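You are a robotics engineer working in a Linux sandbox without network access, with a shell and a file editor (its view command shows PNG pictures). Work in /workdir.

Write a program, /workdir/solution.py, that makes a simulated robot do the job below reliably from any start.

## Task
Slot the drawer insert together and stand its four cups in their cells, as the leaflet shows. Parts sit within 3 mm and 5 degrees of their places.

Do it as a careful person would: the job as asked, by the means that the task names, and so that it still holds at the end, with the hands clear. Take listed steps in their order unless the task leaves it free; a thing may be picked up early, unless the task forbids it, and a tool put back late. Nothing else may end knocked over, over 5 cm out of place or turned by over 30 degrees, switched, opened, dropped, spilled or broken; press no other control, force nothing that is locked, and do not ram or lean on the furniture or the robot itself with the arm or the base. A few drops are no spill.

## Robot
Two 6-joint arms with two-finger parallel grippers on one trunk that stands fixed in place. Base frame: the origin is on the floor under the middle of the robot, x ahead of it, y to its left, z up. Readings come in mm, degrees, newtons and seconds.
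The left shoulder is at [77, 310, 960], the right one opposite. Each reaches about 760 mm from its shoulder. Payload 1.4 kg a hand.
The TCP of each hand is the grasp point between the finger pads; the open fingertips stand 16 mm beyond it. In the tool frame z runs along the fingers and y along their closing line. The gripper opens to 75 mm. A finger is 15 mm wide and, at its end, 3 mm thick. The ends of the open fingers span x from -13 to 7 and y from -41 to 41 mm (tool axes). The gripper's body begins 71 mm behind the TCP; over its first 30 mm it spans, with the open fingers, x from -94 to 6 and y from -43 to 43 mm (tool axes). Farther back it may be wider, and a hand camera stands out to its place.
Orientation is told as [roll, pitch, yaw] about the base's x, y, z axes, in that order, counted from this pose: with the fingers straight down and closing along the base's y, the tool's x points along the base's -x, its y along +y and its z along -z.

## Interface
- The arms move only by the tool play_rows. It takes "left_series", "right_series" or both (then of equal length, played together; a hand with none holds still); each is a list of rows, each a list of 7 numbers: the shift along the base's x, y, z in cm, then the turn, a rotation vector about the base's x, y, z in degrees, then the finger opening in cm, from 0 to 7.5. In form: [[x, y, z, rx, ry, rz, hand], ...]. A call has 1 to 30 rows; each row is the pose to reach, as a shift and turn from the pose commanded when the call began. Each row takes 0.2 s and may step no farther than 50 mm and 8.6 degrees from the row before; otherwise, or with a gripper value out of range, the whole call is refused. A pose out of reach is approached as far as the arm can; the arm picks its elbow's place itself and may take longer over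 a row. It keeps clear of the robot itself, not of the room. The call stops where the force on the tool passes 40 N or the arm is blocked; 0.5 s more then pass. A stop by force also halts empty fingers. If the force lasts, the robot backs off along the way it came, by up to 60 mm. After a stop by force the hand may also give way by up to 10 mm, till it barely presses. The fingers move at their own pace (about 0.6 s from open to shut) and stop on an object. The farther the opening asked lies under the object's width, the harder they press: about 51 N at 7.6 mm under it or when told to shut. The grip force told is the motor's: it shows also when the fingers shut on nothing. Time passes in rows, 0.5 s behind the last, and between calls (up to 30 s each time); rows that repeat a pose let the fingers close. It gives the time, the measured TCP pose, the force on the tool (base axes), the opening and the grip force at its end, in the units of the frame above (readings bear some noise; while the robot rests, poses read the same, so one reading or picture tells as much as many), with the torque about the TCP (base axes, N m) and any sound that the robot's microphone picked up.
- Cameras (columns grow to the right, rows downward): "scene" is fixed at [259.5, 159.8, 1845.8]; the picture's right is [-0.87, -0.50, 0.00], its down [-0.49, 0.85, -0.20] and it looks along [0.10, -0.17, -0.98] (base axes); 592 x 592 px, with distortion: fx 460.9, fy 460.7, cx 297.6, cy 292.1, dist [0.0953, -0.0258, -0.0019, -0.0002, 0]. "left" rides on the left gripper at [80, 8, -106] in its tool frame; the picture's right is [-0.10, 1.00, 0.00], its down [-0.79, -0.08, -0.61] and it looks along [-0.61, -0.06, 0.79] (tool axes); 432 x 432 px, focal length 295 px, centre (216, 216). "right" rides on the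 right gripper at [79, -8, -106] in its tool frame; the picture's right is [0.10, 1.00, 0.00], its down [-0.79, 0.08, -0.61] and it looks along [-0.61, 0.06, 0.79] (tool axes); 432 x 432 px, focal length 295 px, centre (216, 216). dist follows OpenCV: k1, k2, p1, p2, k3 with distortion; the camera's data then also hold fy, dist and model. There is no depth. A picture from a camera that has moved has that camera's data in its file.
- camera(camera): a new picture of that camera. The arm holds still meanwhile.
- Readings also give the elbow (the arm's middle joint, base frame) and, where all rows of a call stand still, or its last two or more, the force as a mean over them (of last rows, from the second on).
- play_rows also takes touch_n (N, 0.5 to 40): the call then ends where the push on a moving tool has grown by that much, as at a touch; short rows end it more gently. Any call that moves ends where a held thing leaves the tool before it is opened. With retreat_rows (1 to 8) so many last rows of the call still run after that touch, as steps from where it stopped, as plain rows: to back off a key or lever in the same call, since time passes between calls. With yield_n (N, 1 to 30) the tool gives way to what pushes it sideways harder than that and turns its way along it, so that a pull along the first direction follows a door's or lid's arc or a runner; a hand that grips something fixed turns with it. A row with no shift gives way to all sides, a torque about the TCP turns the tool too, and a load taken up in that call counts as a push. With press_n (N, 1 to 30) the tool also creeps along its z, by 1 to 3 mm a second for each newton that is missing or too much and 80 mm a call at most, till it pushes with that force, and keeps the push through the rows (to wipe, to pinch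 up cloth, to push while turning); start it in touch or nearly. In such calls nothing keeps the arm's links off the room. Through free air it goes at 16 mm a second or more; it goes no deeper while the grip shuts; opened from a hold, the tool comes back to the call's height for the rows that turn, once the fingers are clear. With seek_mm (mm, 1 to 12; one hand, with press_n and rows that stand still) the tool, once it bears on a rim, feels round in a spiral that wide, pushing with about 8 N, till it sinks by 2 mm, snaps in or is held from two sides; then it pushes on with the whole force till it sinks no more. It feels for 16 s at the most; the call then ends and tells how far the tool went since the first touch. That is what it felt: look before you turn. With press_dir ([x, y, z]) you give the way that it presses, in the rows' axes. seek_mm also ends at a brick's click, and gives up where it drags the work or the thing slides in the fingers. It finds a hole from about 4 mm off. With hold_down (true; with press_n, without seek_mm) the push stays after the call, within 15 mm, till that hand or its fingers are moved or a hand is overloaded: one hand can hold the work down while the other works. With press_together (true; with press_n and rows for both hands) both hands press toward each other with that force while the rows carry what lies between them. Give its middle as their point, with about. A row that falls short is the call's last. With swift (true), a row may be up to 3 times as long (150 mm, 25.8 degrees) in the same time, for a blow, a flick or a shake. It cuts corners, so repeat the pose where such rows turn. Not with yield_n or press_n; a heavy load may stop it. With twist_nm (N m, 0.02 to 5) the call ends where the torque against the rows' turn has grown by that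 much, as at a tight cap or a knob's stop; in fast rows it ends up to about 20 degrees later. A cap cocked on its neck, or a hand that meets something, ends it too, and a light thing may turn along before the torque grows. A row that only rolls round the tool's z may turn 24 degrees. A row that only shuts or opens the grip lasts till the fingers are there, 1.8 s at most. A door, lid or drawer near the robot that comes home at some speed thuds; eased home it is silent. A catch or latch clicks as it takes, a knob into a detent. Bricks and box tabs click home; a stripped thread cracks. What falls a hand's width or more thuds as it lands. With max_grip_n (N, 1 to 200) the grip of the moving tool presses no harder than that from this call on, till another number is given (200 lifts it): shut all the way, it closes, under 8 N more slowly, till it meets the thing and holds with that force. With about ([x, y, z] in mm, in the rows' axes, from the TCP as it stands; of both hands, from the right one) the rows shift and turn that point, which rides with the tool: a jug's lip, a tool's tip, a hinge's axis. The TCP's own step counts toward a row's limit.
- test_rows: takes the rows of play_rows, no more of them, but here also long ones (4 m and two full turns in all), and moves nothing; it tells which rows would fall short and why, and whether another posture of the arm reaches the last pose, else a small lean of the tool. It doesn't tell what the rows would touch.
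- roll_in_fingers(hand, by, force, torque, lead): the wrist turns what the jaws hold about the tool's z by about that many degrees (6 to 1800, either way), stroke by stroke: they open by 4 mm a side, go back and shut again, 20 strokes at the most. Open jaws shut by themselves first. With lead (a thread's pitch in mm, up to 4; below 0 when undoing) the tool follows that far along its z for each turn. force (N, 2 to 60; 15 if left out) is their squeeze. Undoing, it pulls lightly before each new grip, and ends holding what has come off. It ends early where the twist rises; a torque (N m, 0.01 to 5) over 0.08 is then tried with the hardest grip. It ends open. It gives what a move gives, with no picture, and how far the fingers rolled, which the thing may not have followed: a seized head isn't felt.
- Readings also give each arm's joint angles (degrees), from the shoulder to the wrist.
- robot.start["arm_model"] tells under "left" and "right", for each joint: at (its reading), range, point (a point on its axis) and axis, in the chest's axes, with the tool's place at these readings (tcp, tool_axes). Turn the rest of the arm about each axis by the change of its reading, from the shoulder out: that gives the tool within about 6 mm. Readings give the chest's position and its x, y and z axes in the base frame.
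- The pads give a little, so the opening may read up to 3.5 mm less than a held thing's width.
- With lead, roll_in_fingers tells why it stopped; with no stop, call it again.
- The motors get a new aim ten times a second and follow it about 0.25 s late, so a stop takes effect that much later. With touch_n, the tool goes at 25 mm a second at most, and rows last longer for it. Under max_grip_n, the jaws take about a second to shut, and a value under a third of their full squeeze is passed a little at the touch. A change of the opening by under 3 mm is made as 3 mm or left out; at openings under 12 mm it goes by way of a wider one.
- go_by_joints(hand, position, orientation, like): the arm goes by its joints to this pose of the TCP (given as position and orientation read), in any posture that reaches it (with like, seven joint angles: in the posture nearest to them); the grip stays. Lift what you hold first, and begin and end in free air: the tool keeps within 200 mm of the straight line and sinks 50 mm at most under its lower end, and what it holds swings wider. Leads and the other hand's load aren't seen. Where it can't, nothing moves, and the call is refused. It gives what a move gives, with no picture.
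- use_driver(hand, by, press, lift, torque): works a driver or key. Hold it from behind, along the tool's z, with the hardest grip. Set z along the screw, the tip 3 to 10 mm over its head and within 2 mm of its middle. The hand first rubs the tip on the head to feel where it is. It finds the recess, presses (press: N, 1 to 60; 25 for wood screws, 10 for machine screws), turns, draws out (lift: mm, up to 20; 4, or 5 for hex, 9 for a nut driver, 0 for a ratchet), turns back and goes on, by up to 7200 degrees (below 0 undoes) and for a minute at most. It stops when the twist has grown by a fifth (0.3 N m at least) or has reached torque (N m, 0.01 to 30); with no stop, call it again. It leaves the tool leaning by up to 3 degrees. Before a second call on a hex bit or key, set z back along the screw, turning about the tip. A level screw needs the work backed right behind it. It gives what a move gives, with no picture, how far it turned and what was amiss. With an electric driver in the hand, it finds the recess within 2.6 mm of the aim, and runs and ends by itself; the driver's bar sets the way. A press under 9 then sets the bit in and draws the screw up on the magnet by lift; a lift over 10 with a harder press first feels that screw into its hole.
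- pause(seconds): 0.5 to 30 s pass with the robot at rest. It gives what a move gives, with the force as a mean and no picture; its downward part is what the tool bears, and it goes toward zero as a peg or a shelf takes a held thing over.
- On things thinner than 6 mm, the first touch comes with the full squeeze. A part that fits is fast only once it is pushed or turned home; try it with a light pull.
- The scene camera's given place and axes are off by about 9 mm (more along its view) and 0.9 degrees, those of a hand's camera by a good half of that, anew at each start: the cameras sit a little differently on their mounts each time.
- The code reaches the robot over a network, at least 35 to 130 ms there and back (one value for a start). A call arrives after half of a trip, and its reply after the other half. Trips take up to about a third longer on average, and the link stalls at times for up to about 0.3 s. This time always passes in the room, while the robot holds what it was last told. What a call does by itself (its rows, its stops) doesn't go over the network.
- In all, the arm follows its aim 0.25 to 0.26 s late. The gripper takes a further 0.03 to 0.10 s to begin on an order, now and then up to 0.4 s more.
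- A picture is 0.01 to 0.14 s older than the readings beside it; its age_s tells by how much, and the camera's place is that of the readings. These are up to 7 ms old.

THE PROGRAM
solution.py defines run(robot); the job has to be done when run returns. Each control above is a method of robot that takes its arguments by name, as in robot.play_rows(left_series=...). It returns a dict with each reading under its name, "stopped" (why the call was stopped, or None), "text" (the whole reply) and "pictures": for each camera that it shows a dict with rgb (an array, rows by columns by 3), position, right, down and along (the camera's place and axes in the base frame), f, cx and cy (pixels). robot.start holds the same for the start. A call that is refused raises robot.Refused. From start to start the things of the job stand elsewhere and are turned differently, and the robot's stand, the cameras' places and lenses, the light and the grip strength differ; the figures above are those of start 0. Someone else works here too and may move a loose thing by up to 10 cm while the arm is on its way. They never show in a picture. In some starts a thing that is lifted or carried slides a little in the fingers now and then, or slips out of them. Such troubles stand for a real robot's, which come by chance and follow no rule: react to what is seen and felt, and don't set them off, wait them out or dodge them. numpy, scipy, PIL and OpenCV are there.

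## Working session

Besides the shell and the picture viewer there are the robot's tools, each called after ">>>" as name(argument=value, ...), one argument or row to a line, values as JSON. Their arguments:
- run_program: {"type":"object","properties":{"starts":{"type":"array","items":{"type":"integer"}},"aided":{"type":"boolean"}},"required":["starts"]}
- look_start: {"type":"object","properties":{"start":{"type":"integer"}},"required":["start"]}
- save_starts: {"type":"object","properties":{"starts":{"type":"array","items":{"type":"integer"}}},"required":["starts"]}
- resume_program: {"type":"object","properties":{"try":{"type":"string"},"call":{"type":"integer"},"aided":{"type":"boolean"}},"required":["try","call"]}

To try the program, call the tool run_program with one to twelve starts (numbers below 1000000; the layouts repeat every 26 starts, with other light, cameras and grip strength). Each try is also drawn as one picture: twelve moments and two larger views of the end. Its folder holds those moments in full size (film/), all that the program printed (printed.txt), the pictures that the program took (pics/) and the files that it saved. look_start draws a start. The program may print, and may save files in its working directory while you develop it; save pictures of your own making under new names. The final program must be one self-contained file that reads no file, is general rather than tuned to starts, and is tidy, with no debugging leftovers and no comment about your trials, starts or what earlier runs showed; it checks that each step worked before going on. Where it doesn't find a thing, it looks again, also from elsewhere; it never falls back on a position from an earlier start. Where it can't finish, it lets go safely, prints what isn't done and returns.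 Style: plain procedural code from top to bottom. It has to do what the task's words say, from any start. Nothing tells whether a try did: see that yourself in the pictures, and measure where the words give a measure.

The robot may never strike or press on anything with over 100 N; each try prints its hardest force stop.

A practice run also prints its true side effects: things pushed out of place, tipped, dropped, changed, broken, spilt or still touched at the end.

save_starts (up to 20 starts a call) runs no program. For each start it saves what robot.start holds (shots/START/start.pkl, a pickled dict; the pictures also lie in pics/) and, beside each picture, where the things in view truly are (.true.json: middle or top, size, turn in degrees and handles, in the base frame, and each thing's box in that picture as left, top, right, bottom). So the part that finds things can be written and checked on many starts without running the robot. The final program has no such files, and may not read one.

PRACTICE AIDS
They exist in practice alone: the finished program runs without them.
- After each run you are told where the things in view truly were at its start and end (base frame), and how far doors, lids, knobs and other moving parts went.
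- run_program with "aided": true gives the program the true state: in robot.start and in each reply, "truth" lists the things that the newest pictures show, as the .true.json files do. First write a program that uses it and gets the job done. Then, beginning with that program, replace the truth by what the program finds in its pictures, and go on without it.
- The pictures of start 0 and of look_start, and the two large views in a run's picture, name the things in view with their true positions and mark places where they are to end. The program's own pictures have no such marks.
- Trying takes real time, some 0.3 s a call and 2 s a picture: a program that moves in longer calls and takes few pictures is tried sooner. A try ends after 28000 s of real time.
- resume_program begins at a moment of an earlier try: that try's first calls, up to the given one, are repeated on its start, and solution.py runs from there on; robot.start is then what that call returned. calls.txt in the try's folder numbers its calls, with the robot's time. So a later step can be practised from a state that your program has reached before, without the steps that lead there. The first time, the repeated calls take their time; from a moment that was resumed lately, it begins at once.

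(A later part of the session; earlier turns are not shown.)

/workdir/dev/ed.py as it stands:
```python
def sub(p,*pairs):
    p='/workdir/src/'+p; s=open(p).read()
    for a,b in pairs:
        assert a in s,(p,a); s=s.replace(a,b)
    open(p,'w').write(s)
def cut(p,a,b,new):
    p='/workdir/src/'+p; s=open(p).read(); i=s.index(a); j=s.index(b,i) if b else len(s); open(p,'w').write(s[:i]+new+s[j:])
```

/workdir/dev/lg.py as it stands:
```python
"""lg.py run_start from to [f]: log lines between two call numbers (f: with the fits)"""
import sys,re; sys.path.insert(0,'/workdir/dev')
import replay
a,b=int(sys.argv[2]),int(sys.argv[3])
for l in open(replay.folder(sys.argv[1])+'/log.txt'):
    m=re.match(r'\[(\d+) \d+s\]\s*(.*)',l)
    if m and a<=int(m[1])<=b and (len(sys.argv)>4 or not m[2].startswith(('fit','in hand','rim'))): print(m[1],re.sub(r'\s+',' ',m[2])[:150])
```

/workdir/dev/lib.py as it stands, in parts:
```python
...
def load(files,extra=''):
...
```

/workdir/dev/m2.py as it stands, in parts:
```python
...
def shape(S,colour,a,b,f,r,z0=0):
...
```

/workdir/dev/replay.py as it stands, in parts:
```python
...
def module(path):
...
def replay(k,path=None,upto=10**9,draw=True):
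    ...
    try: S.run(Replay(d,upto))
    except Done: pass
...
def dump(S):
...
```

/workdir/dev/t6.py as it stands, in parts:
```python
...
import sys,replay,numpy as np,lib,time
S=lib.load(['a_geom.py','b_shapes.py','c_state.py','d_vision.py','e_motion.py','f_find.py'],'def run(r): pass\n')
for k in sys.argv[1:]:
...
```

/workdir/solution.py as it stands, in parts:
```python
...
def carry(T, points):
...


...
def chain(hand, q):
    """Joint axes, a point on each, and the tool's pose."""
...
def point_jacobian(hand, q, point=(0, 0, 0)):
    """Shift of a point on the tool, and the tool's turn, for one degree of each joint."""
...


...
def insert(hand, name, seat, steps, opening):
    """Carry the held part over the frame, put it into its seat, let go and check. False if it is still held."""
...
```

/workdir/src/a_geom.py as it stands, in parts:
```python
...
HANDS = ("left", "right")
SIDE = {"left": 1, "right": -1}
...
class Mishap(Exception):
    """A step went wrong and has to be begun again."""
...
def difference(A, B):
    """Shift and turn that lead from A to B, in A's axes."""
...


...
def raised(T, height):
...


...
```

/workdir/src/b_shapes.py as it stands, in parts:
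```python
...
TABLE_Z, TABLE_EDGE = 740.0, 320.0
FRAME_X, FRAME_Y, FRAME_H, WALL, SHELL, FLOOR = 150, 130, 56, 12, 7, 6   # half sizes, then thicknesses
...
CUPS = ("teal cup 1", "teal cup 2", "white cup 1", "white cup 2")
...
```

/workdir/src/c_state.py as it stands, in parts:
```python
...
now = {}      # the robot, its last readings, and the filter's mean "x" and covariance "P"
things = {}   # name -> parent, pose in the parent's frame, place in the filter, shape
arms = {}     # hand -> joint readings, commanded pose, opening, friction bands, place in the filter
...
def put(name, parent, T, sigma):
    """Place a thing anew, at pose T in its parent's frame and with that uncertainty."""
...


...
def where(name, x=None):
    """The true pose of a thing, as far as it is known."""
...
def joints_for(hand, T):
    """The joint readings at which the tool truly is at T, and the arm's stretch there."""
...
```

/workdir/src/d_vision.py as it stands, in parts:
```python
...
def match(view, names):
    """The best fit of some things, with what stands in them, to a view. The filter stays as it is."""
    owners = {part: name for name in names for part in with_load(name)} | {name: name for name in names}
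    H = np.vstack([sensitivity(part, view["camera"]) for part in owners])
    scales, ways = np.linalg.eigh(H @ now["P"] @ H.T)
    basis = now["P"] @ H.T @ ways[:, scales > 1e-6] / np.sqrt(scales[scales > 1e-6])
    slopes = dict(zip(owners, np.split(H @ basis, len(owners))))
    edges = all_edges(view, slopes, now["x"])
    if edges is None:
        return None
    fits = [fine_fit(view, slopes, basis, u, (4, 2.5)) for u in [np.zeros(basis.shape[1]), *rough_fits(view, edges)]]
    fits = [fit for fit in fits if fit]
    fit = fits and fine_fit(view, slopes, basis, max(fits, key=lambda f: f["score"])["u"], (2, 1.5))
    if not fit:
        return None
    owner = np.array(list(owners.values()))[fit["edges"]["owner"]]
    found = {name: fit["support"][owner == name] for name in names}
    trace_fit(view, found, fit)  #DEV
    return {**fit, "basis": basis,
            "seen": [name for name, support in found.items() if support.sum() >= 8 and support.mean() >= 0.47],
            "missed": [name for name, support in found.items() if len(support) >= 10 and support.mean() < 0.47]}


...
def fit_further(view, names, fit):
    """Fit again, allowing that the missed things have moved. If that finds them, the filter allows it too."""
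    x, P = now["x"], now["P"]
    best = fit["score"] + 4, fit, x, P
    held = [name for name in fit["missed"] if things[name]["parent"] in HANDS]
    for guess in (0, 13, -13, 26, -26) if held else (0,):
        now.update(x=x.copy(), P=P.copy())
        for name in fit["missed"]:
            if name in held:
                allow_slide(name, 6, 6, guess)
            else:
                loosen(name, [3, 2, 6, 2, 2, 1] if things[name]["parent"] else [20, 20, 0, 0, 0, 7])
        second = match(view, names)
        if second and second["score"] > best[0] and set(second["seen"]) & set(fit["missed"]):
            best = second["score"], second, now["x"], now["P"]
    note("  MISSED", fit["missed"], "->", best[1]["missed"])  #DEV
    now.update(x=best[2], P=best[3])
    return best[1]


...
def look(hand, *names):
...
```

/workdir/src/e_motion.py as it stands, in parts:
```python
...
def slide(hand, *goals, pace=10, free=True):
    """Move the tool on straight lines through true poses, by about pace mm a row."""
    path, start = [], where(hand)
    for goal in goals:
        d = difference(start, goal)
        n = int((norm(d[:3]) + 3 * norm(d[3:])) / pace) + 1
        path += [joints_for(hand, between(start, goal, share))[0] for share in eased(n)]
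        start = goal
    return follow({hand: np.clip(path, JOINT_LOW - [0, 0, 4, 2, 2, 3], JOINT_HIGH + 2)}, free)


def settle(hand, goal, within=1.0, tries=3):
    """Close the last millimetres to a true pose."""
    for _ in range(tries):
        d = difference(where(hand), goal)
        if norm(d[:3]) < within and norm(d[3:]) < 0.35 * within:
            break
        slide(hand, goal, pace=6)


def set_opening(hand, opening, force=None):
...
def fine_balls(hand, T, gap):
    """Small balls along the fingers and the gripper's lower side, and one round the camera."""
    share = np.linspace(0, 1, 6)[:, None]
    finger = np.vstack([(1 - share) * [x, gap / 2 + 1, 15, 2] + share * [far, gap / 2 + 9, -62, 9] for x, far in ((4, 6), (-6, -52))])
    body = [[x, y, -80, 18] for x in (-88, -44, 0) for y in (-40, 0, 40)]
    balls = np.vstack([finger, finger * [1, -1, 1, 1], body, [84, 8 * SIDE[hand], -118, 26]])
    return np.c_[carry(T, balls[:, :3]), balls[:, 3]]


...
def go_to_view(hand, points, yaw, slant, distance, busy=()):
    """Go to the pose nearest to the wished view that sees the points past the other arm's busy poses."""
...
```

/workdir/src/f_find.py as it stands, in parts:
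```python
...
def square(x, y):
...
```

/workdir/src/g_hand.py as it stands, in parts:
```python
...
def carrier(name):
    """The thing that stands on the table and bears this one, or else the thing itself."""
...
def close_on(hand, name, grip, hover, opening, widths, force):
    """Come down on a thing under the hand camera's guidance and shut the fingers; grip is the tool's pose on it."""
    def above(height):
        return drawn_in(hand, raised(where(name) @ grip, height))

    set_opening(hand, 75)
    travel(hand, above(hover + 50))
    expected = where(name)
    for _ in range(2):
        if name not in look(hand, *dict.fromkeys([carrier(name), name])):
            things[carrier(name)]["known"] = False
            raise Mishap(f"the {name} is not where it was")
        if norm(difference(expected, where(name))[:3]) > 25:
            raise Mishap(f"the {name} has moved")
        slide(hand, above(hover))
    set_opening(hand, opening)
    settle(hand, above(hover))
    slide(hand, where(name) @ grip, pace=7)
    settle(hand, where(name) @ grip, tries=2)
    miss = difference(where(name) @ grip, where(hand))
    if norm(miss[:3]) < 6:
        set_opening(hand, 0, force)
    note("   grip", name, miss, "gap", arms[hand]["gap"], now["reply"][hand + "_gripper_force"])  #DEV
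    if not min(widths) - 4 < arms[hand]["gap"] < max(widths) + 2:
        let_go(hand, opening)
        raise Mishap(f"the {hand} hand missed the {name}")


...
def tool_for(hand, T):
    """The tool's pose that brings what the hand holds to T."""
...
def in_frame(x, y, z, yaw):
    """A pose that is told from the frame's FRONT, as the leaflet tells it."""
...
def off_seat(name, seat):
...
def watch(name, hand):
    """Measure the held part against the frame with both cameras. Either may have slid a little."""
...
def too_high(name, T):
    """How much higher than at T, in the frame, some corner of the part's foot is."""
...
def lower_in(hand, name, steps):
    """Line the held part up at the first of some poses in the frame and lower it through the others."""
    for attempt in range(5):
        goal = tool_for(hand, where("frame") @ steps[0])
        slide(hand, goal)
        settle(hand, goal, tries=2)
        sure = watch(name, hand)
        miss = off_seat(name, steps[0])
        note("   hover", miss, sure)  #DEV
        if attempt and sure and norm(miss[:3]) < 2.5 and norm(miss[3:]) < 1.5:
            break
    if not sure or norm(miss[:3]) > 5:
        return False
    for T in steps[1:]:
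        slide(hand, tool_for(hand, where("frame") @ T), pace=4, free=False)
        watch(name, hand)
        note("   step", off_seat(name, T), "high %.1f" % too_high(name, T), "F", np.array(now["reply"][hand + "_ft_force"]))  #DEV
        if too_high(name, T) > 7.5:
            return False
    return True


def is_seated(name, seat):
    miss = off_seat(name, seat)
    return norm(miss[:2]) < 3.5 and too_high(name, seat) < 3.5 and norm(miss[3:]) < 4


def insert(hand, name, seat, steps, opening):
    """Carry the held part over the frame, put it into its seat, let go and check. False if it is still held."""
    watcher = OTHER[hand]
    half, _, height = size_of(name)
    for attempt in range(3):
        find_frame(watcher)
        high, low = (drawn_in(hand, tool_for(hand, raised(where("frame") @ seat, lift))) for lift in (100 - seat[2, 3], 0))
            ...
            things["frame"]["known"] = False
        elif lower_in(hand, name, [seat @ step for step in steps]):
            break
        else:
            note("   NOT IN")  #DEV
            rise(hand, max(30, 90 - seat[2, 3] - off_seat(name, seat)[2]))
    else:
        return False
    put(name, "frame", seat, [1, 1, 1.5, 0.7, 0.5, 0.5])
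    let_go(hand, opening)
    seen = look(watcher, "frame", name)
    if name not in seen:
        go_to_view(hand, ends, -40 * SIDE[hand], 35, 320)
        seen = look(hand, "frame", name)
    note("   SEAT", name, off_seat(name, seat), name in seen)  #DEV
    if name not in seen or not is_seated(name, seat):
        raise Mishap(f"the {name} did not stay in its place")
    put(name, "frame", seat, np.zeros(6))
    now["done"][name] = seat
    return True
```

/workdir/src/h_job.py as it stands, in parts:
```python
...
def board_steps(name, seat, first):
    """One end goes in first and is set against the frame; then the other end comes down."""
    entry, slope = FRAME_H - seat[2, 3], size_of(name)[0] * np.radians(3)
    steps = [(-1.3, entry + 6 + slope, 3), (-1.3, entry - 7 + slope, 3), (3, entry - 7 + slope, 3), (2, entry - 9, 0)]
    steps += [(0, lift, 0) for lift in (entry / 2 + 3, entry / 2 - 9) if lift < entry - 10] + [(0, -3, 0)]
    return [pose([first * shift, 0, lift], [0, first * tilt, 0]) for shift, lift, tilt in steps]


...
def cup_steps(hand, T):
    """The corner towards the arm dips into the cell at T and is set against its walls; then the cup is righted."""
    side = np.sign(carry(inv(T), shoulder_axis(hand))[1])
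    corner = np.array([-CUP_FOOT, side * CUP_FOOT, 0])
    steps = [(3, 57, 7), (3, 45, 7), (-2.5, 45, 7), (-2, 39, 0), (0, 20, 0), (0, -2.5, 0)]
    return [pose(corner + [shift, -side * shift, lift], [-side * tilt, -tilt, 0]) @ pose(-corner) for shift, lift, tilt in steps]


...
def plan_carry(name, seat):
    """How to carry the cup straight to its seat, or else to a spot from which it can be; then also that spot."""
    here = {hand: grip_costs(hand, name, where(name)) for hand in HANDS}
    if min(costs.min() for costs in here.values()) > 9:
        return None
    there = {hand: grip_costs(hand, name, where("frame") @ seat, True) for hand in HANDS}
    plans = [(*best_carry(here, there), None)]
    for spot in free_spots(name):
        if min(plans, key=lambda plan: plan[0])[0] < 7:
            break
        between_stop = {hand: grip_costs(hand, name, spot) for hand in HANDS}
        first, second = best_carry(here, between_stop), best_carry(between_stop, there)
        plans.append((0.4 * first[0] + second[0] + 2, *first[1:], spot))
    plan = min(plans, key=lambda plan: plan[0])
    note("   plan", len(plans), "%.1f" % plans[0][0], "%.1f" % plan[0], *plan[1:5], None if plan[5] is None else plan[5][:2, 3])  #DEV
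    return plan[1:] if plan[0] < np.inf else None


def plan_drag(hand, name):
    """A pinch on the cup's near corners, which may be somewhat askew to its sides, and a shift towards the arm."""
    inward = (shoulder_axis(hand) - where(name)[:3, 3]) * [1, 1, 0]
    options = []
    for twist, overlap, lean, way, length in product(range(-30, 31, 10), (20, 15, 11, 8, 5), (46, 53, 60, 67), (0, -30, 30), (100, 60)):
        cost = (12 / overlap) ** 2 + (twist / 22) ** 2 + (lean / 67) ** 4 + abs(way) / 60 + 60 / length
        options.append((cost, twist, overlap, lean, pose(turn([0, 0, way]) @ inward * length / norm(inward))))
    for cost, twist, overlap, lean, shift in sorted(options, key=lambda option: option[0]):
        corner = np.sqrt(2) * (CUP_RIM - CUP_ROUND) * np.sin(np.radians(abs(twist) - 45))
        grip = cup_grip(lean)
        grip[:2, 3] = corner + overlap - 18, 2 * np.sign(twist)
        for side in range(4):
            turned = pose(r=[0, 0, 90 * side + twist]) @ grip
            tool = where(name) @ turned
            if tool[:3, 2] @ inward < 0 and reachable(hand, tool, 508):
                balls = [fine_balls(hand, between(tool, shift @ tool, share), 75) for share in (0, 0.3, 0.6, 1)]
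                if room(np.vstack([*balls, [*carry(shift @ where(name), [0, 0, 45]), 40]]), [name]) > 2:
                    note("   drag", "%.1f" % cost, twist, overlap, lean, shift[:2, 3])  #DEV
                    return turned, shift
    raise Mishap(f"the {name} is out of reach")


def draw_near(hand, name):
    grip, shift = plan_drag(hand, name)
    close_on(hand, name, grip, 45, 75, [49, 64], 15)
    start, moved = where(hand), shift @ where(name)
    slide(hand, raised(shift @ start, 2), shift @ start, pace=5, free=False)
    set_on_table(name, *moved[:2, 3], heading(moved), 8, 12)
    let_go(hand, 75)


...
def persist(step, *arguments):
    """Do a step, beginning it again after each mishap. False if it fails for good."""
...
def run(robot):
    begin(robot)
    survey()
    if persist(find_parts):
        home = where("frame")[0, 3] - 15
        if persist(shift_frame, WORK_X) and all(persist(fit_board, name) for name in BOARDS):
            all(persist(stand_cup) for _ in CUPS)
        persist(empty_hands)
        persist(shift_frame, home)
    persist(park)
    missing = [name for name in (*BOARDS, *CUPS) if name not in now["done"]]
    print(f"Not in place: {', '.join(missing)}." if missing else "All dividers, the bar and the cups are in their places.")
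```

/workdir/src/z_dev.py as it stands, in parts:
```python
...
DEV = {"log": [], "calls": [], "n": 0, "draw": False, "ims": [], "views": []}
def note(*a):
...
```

```bash
cd /workdir/dev; cat > /tmp/g.py <<'E'
import pickle,numpy as np,sys
np.set_printoptions(precision=2,suppress=True,linewidth=200)
D=pickle.load(open('/tmp/fr.pkl','rb'))
for k,h,a,b in (('013_start45','left',526,541),):
  for r in D[k][h]:
    if a<=r['i']<=b: print(r['i'],len(r['path']),'q',r['q1'].round(0),'moved',r['q1']-r['q0'],'lead',r['path'][-1]-r['q1'],r['F'])
E
python3 /tmp/g.py; cd ..; python3 dev/lg.py 13_45 514 565 f | cut -c1-100;  python3 dev/lg.py 13_66 350 362 f | cut -c1-100;  python3 dev/lg.py 13_66 148 161 | cut -c1-100
```

```text
528 30 q [-51.  56.  45.  36. -26.  27.] moved [-83.29  53.58 -52.21 -35.71 -21.6   -5.2 ] lead [-0.05  1.83 -1.95 -0.47 -0.71 -0.5 ] [-7.2  9.1 -1.1]
529 5 q [-54.  58.  42.  35. -27.  27.] moved [-2.52  2.12 -3.2  -0.81 -0.5  -0.1 ] lead [-0.11  1.39 -0.4  -0.74 -0.87 -0.56] [-2.1  1.6  0.8]
531 9 q [-55.  64.  43.  29. -27.  26.] moved [-0.68  6.08  1.03 -6.46 -0.2  -0.5 ] lead [-0.34  1.55 -1.31 -0.28 -0.66 -0.3 ] [-7.5  9.   0.6]
533 3 q [-55.  64.  43.  29. -27.  26.] moved [-0.02  0.02 -0.09  0.1  -0.    0.1 ] lead [-0.29  1.57 -1.42  1.25 -0.66  0.64] [-5.7  8.2 -0.5]
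534 5 q [-55.  64.  43.  29. -27.  26.] moved [-0.01  0.   -0.   -0.   -0.    0.  ] lead [-0.28  1.56 -1.42  1.26 -0.66  0.64] [-5.7  8.2  0.3]
535 3 q [-55.  64.  42.  30. -27.  26.] moved [-0.01 -0.   -0.56  0.93  0.01  0.01] lead [-0.27  1.65 -0.99  0.78 -0.67  0.77] [-6.3  9.3 -0.4]
536 3 q [-55.  64.  43.  29. -27.  26.] moved [-0.05  0.22  1.05 -0.75  0.01 -0.  ] lead [-0.23  1.51 -0.31 -0.04 -0.67  0.91] [ 1.  -0.2  2.5]
537 3 q [-55.  64.  44.  29. -27.  26.] moved [ 0.   -0.11  0.31 -0.19 -0.   -0.  ] lead [-0.23  1.62 -2.16  1.66 -0.67  1.05] [-6.6  8.3 -0.8]
538 8 q [-55.  67.  48.  22. -27.  27.] moved [-0.05  2.57  4.2  -6.59 -0.22  0.39] lead [-0.17  1.47  0.55 -0.88 -0.45  0.76] [ 0.1 -1.   2.3]
539 3 q [-55.  67.  48.  21. -27.  27.] moved [ 0.05  0.06  0.57 -0.85  0.03  0.01] lead [-0.22  1.41  0.11 -0.31  0.68 -0.54] [0.5 0.4 1.7]
540 3 q [-55.  66.  47.  23. -27.  27.] moved [ 0.01 -0.34 -1.39  1.23  0.09 -0.  ] lead [-0.23 -1.17 -0.66  0.42  0.72 -0.62] [-2.5  3.5 -3.1]
541 10 q [-54.  59.  43.  35. -27.  27.] moved [ 0.34 -7.35 -4.36 12.32 -0.41  0.4 ] lead [ 0.13 -1.79 -0.93  0.61 -0.71  0.6 ] [ 0.4 -1.1 -3.6]
514 parks right -91.14
522 ===== teal cup 1 [ 381.3 -255.24] [109.5 90.75]
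522 view right 7.93 35 250
522 parks left -126.48
526 fit right u0.9 tealcup1:34/41
526 plan 1 4.6 4.6 left 0 0 45 None
526 parks right -114.94
530 fit left u1.7 tealcup1:23/24
532 fit left u1.4 tealcup1:26/35
540 grip teal cup 1 [-6.85 0.9 -4.07 -0.04 -0.43 0.31] gap 71.80 0.00
542 MISHAP the left hand missed the teal cup 1
542 ===== stand_cup
542 ===== teal cup 1 [ 381.78 -257.69] [109.5 90.75]
542 view right 7.49 35 250
542 parks left -121.01
546 fit right u1.2 tealcup1:27/40
546 plan 1 5.1 5.1 left 0 0 45 None
546 parks right -113.38
550 fit left u1.1 tealcup1:24/27
552 fit left u2.2 tealcup1:24/36
559 grip teal cup 1 [-1.77 0.4 -1.24 -0.06 -0.06 0.07] gap 51.00 40.70
561 fit left u2.7 tealcup1:22/25
562 view right 75 70 332.95
564 fit right u1.3 frame:233/317 tealcup1:22/29
565 fit left u1.7 frame:52/70 tealcup1:21/25
350 fit left u2.0 frame:328/395 bar:58/68
350 SEAT bar [ 0.3 0.38 -1.98 -0.97 0.04 -0.06] True
350 ===== stand_cup
350 ===== white cup 1 [ 360.81 -270.74] [109.5 -30.25]
350 view right 5.56 35 250
352 fit right u0.3 whitecup1:44/46
352 plan 1 1.4 1.4 right 0 0 30 None
354 fit right u0.8 whitecup1:28/29
356 fit right u1.8 whitecup1:4/41
356 fit right u2.5 whitecup1:15/39
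356 MISSED ['white cup 1'] -> ['white cup 1']
356 MISHAP the white cup 1 is not where it was
356 ===== stand_cup
356 view right 0 34 420
358 fit right u0.7 frame:274/343
358 rim white 0.50 416 -252
358 fit right u0.3 whitecup1:44/46
358 ===== white cup 1 [ 417.1 -251.21] [109.5 -30.25]
358 view right 7.78 35 250
360 fit right u0.4 tealcup1:30/36 whitecup1:44/46
360 plan 1 1.4 1.4 right 0 0 30 None
362 fit right u0.7 whitecup1:28/29
151 hover [-0.61 0.13 -0.84 0.19 0.01 0.03] True
154 step [-0.69 0.3 2.39 0.24 0.06 -0.02] high 2.6 F [ 0.1 -0.9 1. ]
157 step [ 1.9 1.02 -0.97 -0.08 0.05 0.16] high -0.8 F [ 5.7 -5.7 -1.6]
160 step [ 0.93 -1.28 6.09 0.67 -1.24 -0.6 ] high 9.2 F [-5.7 7.3 -0.2]
160 NOT IN
```

```bash
cd /workdir/dev; cat > /tmp/h.py <<'E'
import pickle,numpy as np,sys
sys.path.insert(0,'/workdir/dev'); import replay
S=replay.module('/workdir/solution.py')
np.set_printoptions(precision=2,suppress=True,linewidth=200)
D=pickle.load(open('/tmp/fr.pkl','rb'))
def grav(h,q):
    ax,pts,T=S.chain(h,q)
    ms=[(1,(pts[1]+pts[2])/2,1.2),(2,(pts[2]+pts[3])/2,0.9),(3,(pts[3]+pts[4])/2,0.45),(5,S.carry(T,[-35,0,-100]),0.9)]
    t=np.zeros(6)
    for last,p,m in ms:
        t[:last+1]+=(np.cross(p-pts,[0,0,-m*.00981])*ax).sum(1)[:last+1]
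    return t
def Jinv(h,q): return np.linalg.inv(S.point_jacobian(h,q))
def robust(A,y,lam):
    w=np.ones(len(y))
    for _ in range(8):
        c=np.linalg.solve(A.T@(A*w[:,None])+np.diag(lam),A.T@(w*y)); r=y-A@c; w=1/(1+(r/0.25)**2)
    return c,r
mad=lambda r:1.48*np.median(np.abs(r))
ALL=[]
for k in D:
  for h in D[k]:
    rows=[]
    for r in D[k][h]:
        mv=r['q1']-r['q0']; P=np.vstack([r['c0'],r['path']]); g=grav(h,r['q1']); Ji=Jinv(h,r['q1'])
        for j in range(6):
            d=np.diff(P[:,j]); d=d[np.abs(d)>0.02]
            if abs(mv[j])>0.25 and len(d) and np.sign(d[-1])==np.sign(mv[j]):
                rows.append((j,np.sign(mv[j]),P[-1,j]-r['q1'][j],g[j],abs(mv[j]),*Ji[j]))
    X=np.array(rows); ALL.append((k,h,X)); j=X[:,0].astype(int); s=X[:,1]; y=X[:,2]; g=X[:,3]; I=np.eye(6)[j]
    res=[]
    for A,lam in ((np.c_[I,I*s[:,None]],[.01]*12),(np.c_[I,I*s[:,None],X[:,5:]],[.01]*18),(np.c_[I,I*s[:,None],X[:,5:],I*g[:,None],I*(s*abs(g))[:,None]],[.1]*30)):
        c,r=robust(A,y,lam); res.append(np.array([mad(r[j==i]) for i in range(6)]))
    print(k[4:],h[0],*res,'delta',c[12:18])
    print('          c',c[:6],'w',c[6:12],'g',c[19:24],'wg',c[25:30])
pickle.dump(ALL,open('/tmp/all.pkl','wb'))
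E
python3 /tmp/h.py | head -32
```

```text
start0 l [0.15 0.23 0.29 0.33 0.27 0.18] [0.16 0.24 0.29 0.31 0.27 0.17] [0.15 0.17 0.29 0.33 0.18 0.17] delta [-0.06 -0.67 -0.59 -0.12  0.01 -0.01]
          c [-0.01  0.02 -0.1  -0.1   0.09  0.04] w [0.31 0.28 0.41 0.65 0.52 0.39] g [-0.03 -0.04  0.01 -0.57 -0.05] wg [ 0.14  0.09  0.09  1.01 -0.1 ]
start0 r [0.12 0.36 0.2  0.33 0.21 0.16] [0.12 0.37 0.24 0.34 0.2  0.11] [0.12 0.16 0.22 0.24 0.13 0.13] delta [-0.49  0.34 -0.01  0.15  0.05  0.09]
          c [ 0.01 -0.02 -0.04 -0.03 -0.16 -0.01] w [0.33 0.36 0.4  0.58 0.62 0.58] g [-0.03 -0.03 -0.13 -0.8  -0.01] wg [ 0.12  0.09  0.49  0.2  -0.02]
start37 l [0.19 0.25 0.25 0.25 0.28 0.17] [0.17 0.26 0.25 0.22 0.24 0.19] [0.17 0.18 0.25 0.24 0.19 0.18] delta [-0.11 -0.75 -0.56 -0.06  0.05 -0.03]
          c [-0.   -0.02  0.47 -0.21  0.02  0.03] w [ 0.26  0.14 -0.15  0.77  0.62  0.59] g [-0.03 -0.14  0.   -1.02 -0.  ] wg [ 0.15  0.2  -0.3   0.51 -0.01]
start37 r [0.17 0.3  0.27 0.31 0.22 0.17] [0.16 0.28 0.25 0.32 0.21 0.16] [0.17 0.19 0.24 0.29 0.18 0.16] delta [-0.09  0.16  0.02 -0.03 -0.    0.  ]
          c [-0.05 -0.05 -0.27  0.01  0.03  0.06] w [0.27 0.19 0.99 0.71 0.59 0.44] g [-0.03  0.02 -0.42 -0.63  0.01] wg [ 0.14 -0.05 -0.03  1.02  0.  ]
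start46 l [0.14 0.2  0.26 0.35 0.24 0.15] [0.15 0.2  0.23 0.32 0.23 0.16] [0.13 0.15 0.25 0.3  0.2  0.16] delta [ 0.01 -0.15 -0.19 -0.03 -0.05  0.04]
          c [-0.01 -0.03  0.01  0.02  0.06  0.1 ] w [0.34 0.15 0.92 0.66 0.68 0.57] g [-0.02 -0.07 -0.22 -0.67  0.01] wg [ 0.13 -0.05  0.31  0.27 -0.01]
start46 r [0.13 0.27 0.28 0.29 0.22 0.13] [0.13 0.25 0.28 0.32 0.2  0.14] [0.14 0.16 0.24 0.22 0.18 0.14] delta [ 0.11 -0.19 -0.22 -0.    0.05  0.04]
          c [ 0.02  0.01 -0.15  0.05 -0.15  0.11] w [0.24 0.18 0.08 0.47 0.65 0.56] g [-0.04  0.01 -0.23 -0.75 -0.01] wg [ 0.14  0.14  0.38  0.3  -0.02]
start45 l [0.14 0.23 0.26 0.37 0.27 0.16] [0.14 0.2  0.23 0.38 0.27 0.15] [0.15 0.18 0.23 0.33 0.23 0.17] delta [ 0.33 -0.37  0.04 -0.03  0.01 -0.09]
          c [ 0.01  0.03 -0.48 -0.04  0.06  0.  ] w [0.32 0.51 0.69 0.53 0.48 0.62] g [-0.04  0.08 -0.36 -0.85 -0.06] wg [ 0.11  0.02  0.37  0.68 -0.01]
start45 r [0.11 0.44 0.22 0.29 0.18 0.16] [0.1  0.4  0.22 0.31 0.16 0.14] [0.11 0.16 0.21 0.29 0.14 0.15] delta [ 0.    0.07 -0.44  0.03 -0.    0.1 ]
          c [-0.02 -0.07 -0.08  0.17 -0.    0.12] w [0.33 0.32 0.21 0.59 0.73 0.6 ] g [-0.02 -0.03 -0.37 -0.74 -0.02] wg [0.13 0.12 0.33 0.03 0.05]
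start46 l [0.11 0.25 0.29 0.33 0.26 0.17] [0.11 0.27 0.28 0.32 0.23 0.16] [0.11 0.2  0.27 0.3  0.2  0.14] delta [ 0.04 -0.65  0.09 -0.04 -0.03  0.16]
          c [-0.01  0.09 -0.2  -0.07 -0.02  0.22] w [0.32 0.2  0.58 0.73 0.64 0.56] g [-0.03 -0.01 -0.02 -0.78  0.01] wg [ 0.13  0.03  0.23  0.44 -0.  ]
start46 r [0.11 0.29 0.36 0.42 0.16 0.16] [0.11 0.27 0.26 0.36 0.16 0.2 ] [0.11 0.18 0.28 0.29 0.15 0.18] delta [-0.23 -0.75 -0.33  0.03  0.05  0.04]
          c [ 0.04 -0.05 -0.43  0.15 -0.1   0.08] w [0.26 0.32 0.69 0.33 0.67 0.59] g [-0.02  0.05 -0.45 -0.37  0.01] wg [ 0.13  0.02  0.55  0.36 -0.02]
start48 l [0.12 0.18 0.26 0.25 0.41 0.15] [0.13 0.21 0.26 0.27 0.39 0.14] [0.12 0.13 0.23 0.24 0.23 0.15] delta [-0.04 -0.26 -0.42 -0.15  0.04 -0.18]
          c [-0.05 -0.    0.    0.03  0.13 -0.15] w [0.27 0.48 0.32 0.5  0.55 0.42] g [-0.03 -0.06 -0.2  -1.1   0.02] wg [ 0.1   0.09  0.47  0.91 -0.01]
start48 r [0.13 0.34 0.25 0.38 0.19 0.13] [0.12 0.32 0.22 0.34 0.15 0.14] [0.13 0.17 0.22 0.32 0.16 0.14] delta [-0.2  -0.35  0.26  0.03 -0.04  0.08]
          c [ 0.01  0.06 -0.48  0.15 -0.02  0.09] w [0.3  0.27 0.35 0.51 0.57 0.59] g [-0.03  0.05 -0.28 -0.46  0.01] wg [ 0.13  0.09  0.41  0.33 -0.03]
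start59 l [0.18 0.2  0.23 0.31 0.27 0.16] [0.2  0.22 0.21 0.34 0.26 0.17] [0.2  0.15 0.19 0.28 0.17 0.17] delta [ 0.2  -0.18 -0.73  0.05  0.04  0.06]
          c [ 0.01 -0.01  0.06 -0.01 -0.08  0.11] w [0.32 0.36 0.23 0.38 0.52 0.46] g [-0.03 -0.03 -0.47 -1.12 -0.06] wg [0.12 0.12 0.59 0.92 0.01]
start59 r [0.13 0.38 0.3  0.36 0.19 0.16] [0.12 0.36 0.28 0.38 0.19 0.17] [0.12 0.18 0.26 0.28 0.14 0.16] delta [-0.01  0.45 -0.18  0.04  0.05 -0.06]
          c [-0.    0.02  0.   -0.02 -0.08 -0.05] w [ 0.23  0.25 -0.03  0.42  0.56  0.46] g [-0.03 -0.03 -0.17 -0.4   0.03] wg [ 0.13  0.17  0.5   0.77 -0.11]
start60 l [0.13 0.27 0.27 0.39 0.27 0.17] [0.13 0.24 0.29 0.36 0.29 0.17] [0.14 0.22 0.29 0.32 0.23 0.18] delta [-0.07 -0.37  0.53  0.04  0.04 -0.04]
          c [ 0.02  0.13 -0.07 -0.11  0.02  0.04] w [0.29 0.27 0.12 0.57 0.56 0.54] g [-0.03 -0.03 -0.14 -0.57 -0.02] wg [ 0.13  0.14  0.36  0.92 -0.  ]
start60 r [0.12 0.27 0.21 0.31 0.18 0.15] [0.11 0.28 0.23 0.3  0.18 0.14] [0.11 0.15 0.21 0.24 0.14 0.15] delta [-0.4   0.24  0.19  0.05  0.02  0.05]
          c [-0.02  0.03 -0.15 -0.04 -0.08  0.08] w [0.27 0.32 0.22 0.42 0.59 0.54] g [-0.02 -0.   -0.1  -0.85  0.04] wg [ 0.12  0.13  0.51  0.59 -0.02]
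```

```bash
cd /workdir/dev; cat > /tmp/h2.py <<'E'
import pickle,numpy as np,sys
sys.path.insert(0,'/workdir/dev'); import replay
S=replay.module('/workdir/solution.py')
np.set_printoptions(precision=3,suppress=True,linewidth=200)
D=pickle.load(open('/tmp/fr.pkl','rb'))
def grav(h,q):
    ax,pts,T=S.chain(h,q)
    ms=[(1,(pts[1]+pts[2])/2,1.2),(2,(pts[2]+pts[3])/2,0.9),(3,(pts[3]+pts[4])/2,0.45),(5,S.carry(T,[-35,0,-100]),0.9)]
    t=np.zeros(6)
    for last,p,m in ms: t[:last+1]+=(np.cross(p-pts,[0,0,-m*.00981])*ax).sum(1)[:last+1]
    return t
seqs=[]
for k in D:
  for h in D[k]:
    rows=[]
    for r in D[k][h]:
        mv=r['q1']-r['q0']; P=np.vstack([r['c0'],r['path']]); g=grav(h,r['q1'])
        s=np.zeros(6)
        for j in range(6):
            d=np.diff(P[:,j]); d=d[np.abs(d)>0.02]
            if abs(mv[j])>0.12 and len(d) and np.sign(d[-1])==np.sign(mv[j]): s[j]=np.sign(mv[j])
        rows.append(dict(s=s,e=P[-1]-r['q1'],g=g,mv=mv,q=r['q1'],n=len(P),i=r['i'],gap=r['gap']))
    seqs.append((k,h,{f:np.array([r[f] for r in rows]) for f in rows[0]}))
pickle.dump(seqs,open('/tmp/seqs.pkl','wb'))
def robust(A,y):
    w=np.ones(len(y))
    for _ in range(8):
        c=np.linalg.solve(A.T@(A*w[:,None])+.01*np.eye(A.shape[1]),A.T@(w*y)); r=y-A@c; w=1/(1+(r/0.3)**2)
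    return c,r
mad=lambda r:1.48*np.median(np.abs(r))
cat=lambda f:np.concatenate([x[2][f] for x in seqs])
s,e,g,mv,q,n=[cat(f) for f in ('s','e','g','mv','q','n')]
import matplotlib; matplotlib.use('Agg'); import matplotlib.pyplot as plt
E
python3 /tmp/h2.py 2>&1 | tail -1; sed -i '$d' /tmp/h2.py; cat >> /tmp/h2.py <<'E'
for j in range(6):
    m=s[:,j]!=0; S_,G,M=s[m,j],g[m,j],np.abs(mv[m,j]); one=np.ones(m.sum())
    c,r=robust(np.c_[one,S_,G,S_*abs(G)],e[m,j]); print(j,m.sum(),'c,w,g,wg',c,'mad %.2f'%mad(r),'g range',np.percentile(G,[5,95]))
    print('    by step',[(b,'%.2f±%.2f'%(np.median((r*S_)[(M>a)&(M<b)]),mad(r[(M>a)&(M<b)]))) for a,b in zip((.1,.3,.6,1.2,3,10,30),(.3,.6,1.2,3,10,30,200))])
    # periodic ripple in joint angle, per sequence
    best=[]
    for k,h,x in seqs[:8]:
        mm=x['s'][:,j]!=0; Sg,Gg=x['s'][mm,j],x['g'][mm,j]; rr=np.clip(x['e'][mm,j]-np.c_[Sg*0+1,Sg,Gg,Sg*abs(Gg)]@c,-.7,.7); rr-=rr.mean(); Q=x['q'][mm,j]
        per=np.exp(np.linspace(np.log(1),np.log(90),1500)); E=np.exp(2j*np.pi*Q[None]/per[:,None])
        a=np.abs(E@rr)*2/len(rr); b=np.abs(E@(rr*Sg-(rr*Sg).mean()))*2/len(rr)
        best.append('%.1f:%.2f/%.1f:%.2f'%(per[a.argmax()],a.max(),per[b.argmax()],b.max()))
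    print('    ripple',*best)
E
python3 /tmp/h2.py
```

```text
ModuleNotFoundError: No module named 'matplotlib'
0 1970 c,w,g,wg [-0.011  0.286  0.     0.   ] mad 0.15 g range [0. 0.]
    by step [(0.3, '-0.04±0.17'), (0.6, '-0.05±0.19'), (1.2, '0.02±0.12'), (3, '0.03±0.12'), (10, '0.07±0.15'), (30, '0.06±0.14'), (200, '0.04±0.13')]
    ripple 5.0:0.11/1.0:0.08 1.7:0.08/1.0:0.06 1.1:0.10/1.6:0.09 2.3:0.09/1.2:0.09 2.2:0.10/10.8:0.08 6.5:0.08/2.8:0.08 3.2:0.08/3.3:0.06 4.8:0.08/7.4:0.06
1 2663 c,w,g,wg [ 0.04   0.328 -0.033  0.122] mad 0.21 g range [ 4.805 11.568]
    by step [(0.3, '-0.00±0.23'), (0.6, '0.00±0.19'), (1.2, '-0.02±0.25'), (3, '0.03±0.22'), (10, '-0.00±0.20'), (30, '0.00±0.19'), (200, '0.02±0.21')]
    ripple 6.3:0.10/3.5:0.10 1.1:0.10/1.1:0.09 1.0:0.13/5.7:0.11 11.2:0.09/1.3:0.09 4.2:0.10/1.6:0.09 2.7:0.12/3.5:0.15 76.8:0.13/1.0:0.09 1.2:0.13/1.1:0.11
2 2768 c,w,g,wg [-0.303  0.45   0.029  0.073] mad 0.29 g range [3.902 5.253]
    by step [(0.3, '0.08±0.26'), (0.6, '-0.03±0.29'), (1.2, '-0.09±0.32'), (3, '-0.04±0.32'), (10, '0.02±0.28'), (30, '0.05±0.29'), (200, '0.02±0.31')]
    ripple 1.3:0.11/3.4:0.13 1.1:0.12/34.2:0.11 2.0:0.16/1.9:0.10 80.8:0.12/1.7:0.12 4.0:0.10/5.9:0.13 4.5:0.17/1.0:0.18 2.7:0.14/6.7:0.13 5.7:0.12/1.7:0.12
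3 2782 c,w,g,wg [-0.074  0.568 -0.171  0.323] mad 0.33 g range [0.11  1.008]
    by step [(0.3, '0.06±0.27'), (0.6, '-0.03±0.29'), (1.2, '-0.13±0.40'), (3, '0.13±0.39'), (10, '-0.04±0.37'), (30, '0.01±0.34'), (200, '-0.00±0.23')]
    ripple 3.5:0.16/1.8:0.12 1.3:0.16/1.9:0.17 68.1:0.14/1.2:0.17 19.5:0.14/5.2:0.12 36.9:0.14/1.3:0.12 32.0:0.19/8.7:0.16 3.8:0.13/29.8:0.12 2.1:0.15/4.3:0.16
4 1999 c,w,g,wg [-0.01   0.563 -0.683  0.931] mad 0.19 g range [-0.386  0.193]
    by step [(0.3, '-0.03±0.15'), (0.6, '-0.05±0.21'), (1.2, '-0.02±0.22'), (3, '0.09±0.28'), (10, '0.01±0.18'), (30, '0.04±0.18'), (200, '0.03±0.22')]
    ripple 1.1:0.12/2.1:0.10 2.8:0.08/4.0:0.09 60.9:0.20/9.2:0.11 3.8:0.10/1.9:0.10 10.7:0.13/7.0:0.13 57.0:0.10/1.9:0.11 2.7:0.11/5.7:0.13 10.5:0.09/3.8:0.08
5 1807 c,w,g,wg [ 0.03   0.523 -1.281 -1.397] mad 0.18 g range [-0.008  0.005]
    by step [(0.3, '-0.02±0.14'), (0.6, '-0.06±0.19'), (1.2, '-0.07±0.22'), (3, '0.02±0.14'), (10, '0.07±0.22'), (30, '0.07±0.20'), (200, '0.09±0.19')]
    ripple 2.0:0.13/59.3:0.11 1.3:0.10/12.6:0.10 5.6:0.13/2.4:0.08 1.8:0.13/1.7:0.08 1.2:0.09/1.1:0.08 1.2:0.07/1.1:0.07 2.6:0.09/11.7:0.07 1.7:0.10/8.5:0.09
```

```bash
cd /workdir/dev; cat > /tmp/h3.py <<'E'
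import pickle,numpy as np,sys
np.set_printoptions(precision=2,suppress=True,linewidth=200)
seqs=pickle.load(open('/tmp/seqs.pkl','rb'))
F=np.array([[0.4, 1.15, 0.75, 0.65, 0.65, 0.7], [0.4, 1.65, 0.9, 0.75, 0.7, 0.65]])
C=np.array([[-.01,.29,0,0],[.04,.33,-.033,.122],[-.17,.79,0,0],[-.07,.57,-.17,.32],[-.01,.56,-.68,.93],[.03,.52,0,0]])
def score(pred):
    E=[[] for _ in range(6)];R=[[] for _ in range(6)]
    for k,h,x in seqs:
        for j in range(6):
            p=pred(x,j); s=x['s'][:,j]; m=(s!=0)&(np.abs(x['mv']).max(1)<5)
            idx=np.flatnonzero(s); rev=np.zeros(len(s),bool); rev[idx[1:]]=s[idx[1:]]!=s[idx[:-1]]
            r=(x['e'][:,j]-p); E[j]+=list(r[m&~rev]); R[j]+=list(r[m&rev])
    f=lambda L:np.array([np.mean(np.minimum(np.abs(l),.8))*1.25 for l in L])
    return f(E),f(R)
def cur(x,j):
    b=F[:,j].copy(); out=[]
    for s,e,mv in zip(x['s'][:,j],x['e'][:,j],x['mv'][:,j]):
        w=int(s<0); out.append(s*b[w])
        if s: b[w]+=(0.3 if abs(mv)>10 else .6)*(s*e-b[w]); b=np.clip(b,.3*F[:,j],1.7*F[:,j]+.2)
    return np.array(out)
def static(x,j): s,g=x['s'][:,j],x['g'][:,j]; return np.c_[s*0+1,s,g,s*abs(g)]@C[j]
def kal(sc,sw,lc,lw,L,noise):
  def f(x,j):
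    base=static(x,j); m=np.zeros(4); P=np.diag(np.square([sc,sw,lc,lw])); out=[]
    for s,e,mv,b in zip(x['s'][:,j],x['e'][:,j],x['mv'][:,j],base):
        k=np.exp(-abs(mv)/L); K=np.array([1,1,k,k]); m=m*K; P=P*np.outer(K,K)+np.diag(np.square([0.005,0.005,lc,lw])*[1,1,1-k*k,1-k*k])
        H=np.array([1,s,1,s]); out.append(b+H@m)
        if s: g=P@H/(H@P@H+noise**2); m=m+g*np.clip(e-out[-1],-.6,.6); P=P-np.outer(g,H@P)
    return np.array(out)
  return f
print('cur   ',*score(cur)); print('static',*score(static))
for a in ((.1,.1,0,0,1,.25),(.1,.1,.15,.1,1,.12),(.1,.1,.15,.1,4,.12),(.1,.1,.15,.1,20,.15),(.1,.1,.2,.05,2,.1),(.1,.1,.05,.2,2,.1),(.1,.1,.2,.1,.4,.1)): print(a,*score(kal(*a)))
E
python3 /tmp/h3.py
```

```text
cur    [0.14 0.23 0.3  0.35 0.22 0.17] [0.16 0.23 0.34 0.31 0.25 0.17]
static [0.14 0.24 0.3  0.39 0.21 0.17] [0.16 0.23 0.35 0.32 0.22 0.18]
(0.1, 0.1, 0, 0, 1, 0.25) [0.13 0.22 0.28 0.37 0.2  0.16] [0.15 0.22 0.32 0.3  0.21 0.16]
(0.1, 0.1, 0.15, 0.1, 1, 0.12) [0.12 0.2  0.27 0.35 0.2  0.16] [0.15 0.21 0.31 0.29 0.2  0.16]
(0.1, 0.1, 0.15, 0.1, 4, 0.12) [0.13 0.21 0.29 0.35 0.22 0.17] [0.15 0.2  0.31 0.29 0.21 0.17]
(0.1, 0.1, 0.15, 0.1, 20, 0.15) [0.13 0.21 0.29 0.34 0.21 0.17] [0.15 0.21 0.31 0.29 0.21 0.17]
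(0.1, 0.1, 0.2, 0.05, 2, 0.1) [0.13 0.2  0.29 0.35 0.21 0.17] [0.14 0.22 0.31 0.3  0.21 0.17]
(0.1, 0.1, 0.05, 0.2, 2, 0.1) [0.12 0.21 0.28 0.35 0.22 0.17] [0.16 0.24 0.34 0.33 0.22 0.19]
(0.1, 0.1, 0.2, 0.1, 0.4, 0.1) [0.12 0.2  0.27 0.35 0.19 0.16] [0.15 0.22 0.31 0.29 0.21 0.16]
```

```bash
cd /workdir/dev; cat > /tmp/p.py <<'E'
import sys; sys.path.insert(0,'/workdir/dev')
from ed import *
sub('d_vision.py',
('''    found = {name: fit["support"][owner == name] for name in names}
''','''    found = {name: fit["support"][(owner == name) & (fit["edges"]["alone"] | (fit["support"] > 0.4))] for name in names}
'''),
('''    held = [name for name in fit["missed"] if things[name]["parent"] in HANDS]
    for guess in (0, 13, -13, 26, -26) if held else (0,):
''','''    held = [name for name in fit["missed"] if things[name]["parent"] in HANDS]
    if any(name not in CUPS and view["camera"].startswith(things[name]["parent"]) for name in held):
        return fit   # a board shows only its edge to the hand that holds it
    for guess in (0, 13, -13, 26, -26) if held else (0,):
'''))
sub('e_motion.py',("[84, 8 * SIDE[hand], -118, 26]","[86, 8 * SIDE[hand], -117, 20]"),
('''        n = int((norm(d[:3]) + 3 * norm(d[3:])) / pace) + 1
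''','''        sweep = np.abs(joints_for(hand, goal)[0] - joints_for(hand, start)[0]).max()
        n = int(max(norm(d[:3]) + 3 * norm(d[3:]), 5 * sweep) / pace) + 1
'''),
("def settle(hand, goal, within=1.0, tries=3):","def settle(hand, goal, within=1.2, tries=4):"))
sub('g_hand.py',
('''    expected = where(name)
    for _ in range(2):
        if name not in look(hand, *dict.fromkeys([carrier(name), name])):
            things[carrier(name)]["known"] = False
            raise Mishap(f"the {name} is not where it was")
        if norm(difference(expected, where(name))[:3]) > 25:
            raise Mishap(f"the {name} has moved")
        slide(hand, above(hover))
    set_opening(hand, opening)
    settle(hand, above(hover))
    slide(hand, where(name) @ grip, pace=7)
    settle(hand, where(name) @ grip, tries=2)
''','''    expected = where(name)
    look(hand, *dict.fromkeys([carrier(name), name]))
    slide(hand, above(hover))
    if name not in look(hand, *dict.fromkeys([carrier(name), name])):
        things[carrier(name)]["known"] = False
        raise Mishap(f"the {name} is not where it was")
    if norm(difference(expected, where(name))[:3]) > 25:
        raise Mishap(f"the {name} has moved")
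    set_opening(hand, opening)
    settle(hand, above(hover))
    slide(hand, where(name) @ grip, pace=7)
    settle(hand, where(name) @ grip, within=1.5)
'''),
('''        if too_high(name, T) > 7.5:
            return False
    return True
''','''        if too_high(name, T) > 7.5:
            return False
    return True


def centre(hand, name, seat):
    """Hold a cup in the middle of its cell, just over the floor, and with the fingertips clear of the walls."""
    for _ in range(4):
        balls = fine_balls(hand, tool_for(hand, where("frame") @ seat), arms[hand]["gap"])
        goal = raised(seat, max(4, TABLE_Z + FRAME_H + 3 - (balls[:, 2] - balls[:, 3]).min()))
        settle(hand, tool_for(hand, where("frame") @ goal), within=1, tries=3)
        watch(name, hand)
        note("   centre", off_seat(name, seat))  #DEV
        if norm(off_seat(name, seat)[:2]) < 1.1:
            return
'''),
('''    put(name, "frame", seat, [1, 1, 1.5, 0.7, 0.5, 0.5])
''','''    if name in CUPS:
        centre(hand, name, seat)
    put(name, "frame", seat, [2.5, 2.5, 0.5, 0.3, 0.3, 1] if name in CUPS else [1, 1, 1.5, 0.7, 0.5, 0.5])
'''))
sub('h_job.py',("(3, entry - 7 + slope, 3), (2, entry - 9, 0)]","(3, entry - 10 + slope, 3), (2, entry - 10, 0)]"),
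("if lift < entry - 10]","if lift < entry - 12]"),
("(-2, 39, 0), (0, 20, 0), (0, -2.5, 0)]","(-2, 37, 0), (0, 16, 0)]"),
("(46, 53, 60, 67)","(46, 54, 62, 69)"),("close_on(hand, name, grip, 45, 75,","close_on(hand, name, grip, 30, 75,"),
("> 9:\n        return None","> 7.5:\n        return None"))
sub('h_job.py',('''    persist(park)
''','''    for cup in CUPS:  #DEV
        if cup in now["done"]: put(cup, "frame", now["done"][cup], [2.5, 2.5, 0.5, 0.3, 0.3, 1])  #DEV
    for hand in HANDS:  #DEV
        go_to_view(hand, carry(where("frame") @ in_frame(78, 0, 60, 0), [0, 0, 0]), -40 * SIDE[hand], 35, 300); look(hand, "frame", *[c for c in CUPS if c in now["done"]])  #DEV
    for cup in CUPS:  #DEV
        if cup in now["done"]: note("END", cup, now["done"][cup][:2, 3], now["done"][cup][:3, :3] @ off_seat(cup, now["done"][cup])[:3])  #DEV
    persist(park)
'''))
sub('g_hand.py',('note("   SEAT", name, off_seat(name, seat), name in seen)','note("   SEAT", name, seat[:3, :3] @ off_seat(name, seat)[:3], off_seat(name, seat)[3:], name in seen)'),
('note("   centre", off_seat(name, seat))','note("   centre", seat[:3, :3] @ off_seat(name, seat)[:3])'))
E
python3 /tmp/p.py; cd ..; python3 dev/build.py;  python3 /tmp/e.py | grep "{"
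```

```text
1660 lines
7 2s l45:5.4 | l30:0.9 | r30:1.0 | { 2.1 0 20 69 [-97.72 -21.21]} r45:5.1 |
8 2s r30:1.3 | r50:6.4 | r30:0.9 | { 1.7 0 20 62 [-99.87  -5.12]} r40:2.6 |
14 2s r30:1.2 | r50:6.5 | r30:0.8 | { 1.7 0 20 62 [-99.35 -11.4 ]} r40:2.6 |
19 2s r40:2.3 | r40:2.3 | (r 30) l45:3.0 | { 1.6 -10 20 54 [-97.66 -21.52]} r35:2.1 |
20 4s l45:3.5 | r25:0.6 | r45:4.3 | { 4.2 30 15 69 [-95.14 -30.81]} (r 50) l40:2.2 |
22 2s r40:2.8 | r25:0.6 | r20:0.8 | { 1.9 10 20 62 [-99.58  -9.13]} r45:3.2 |
```

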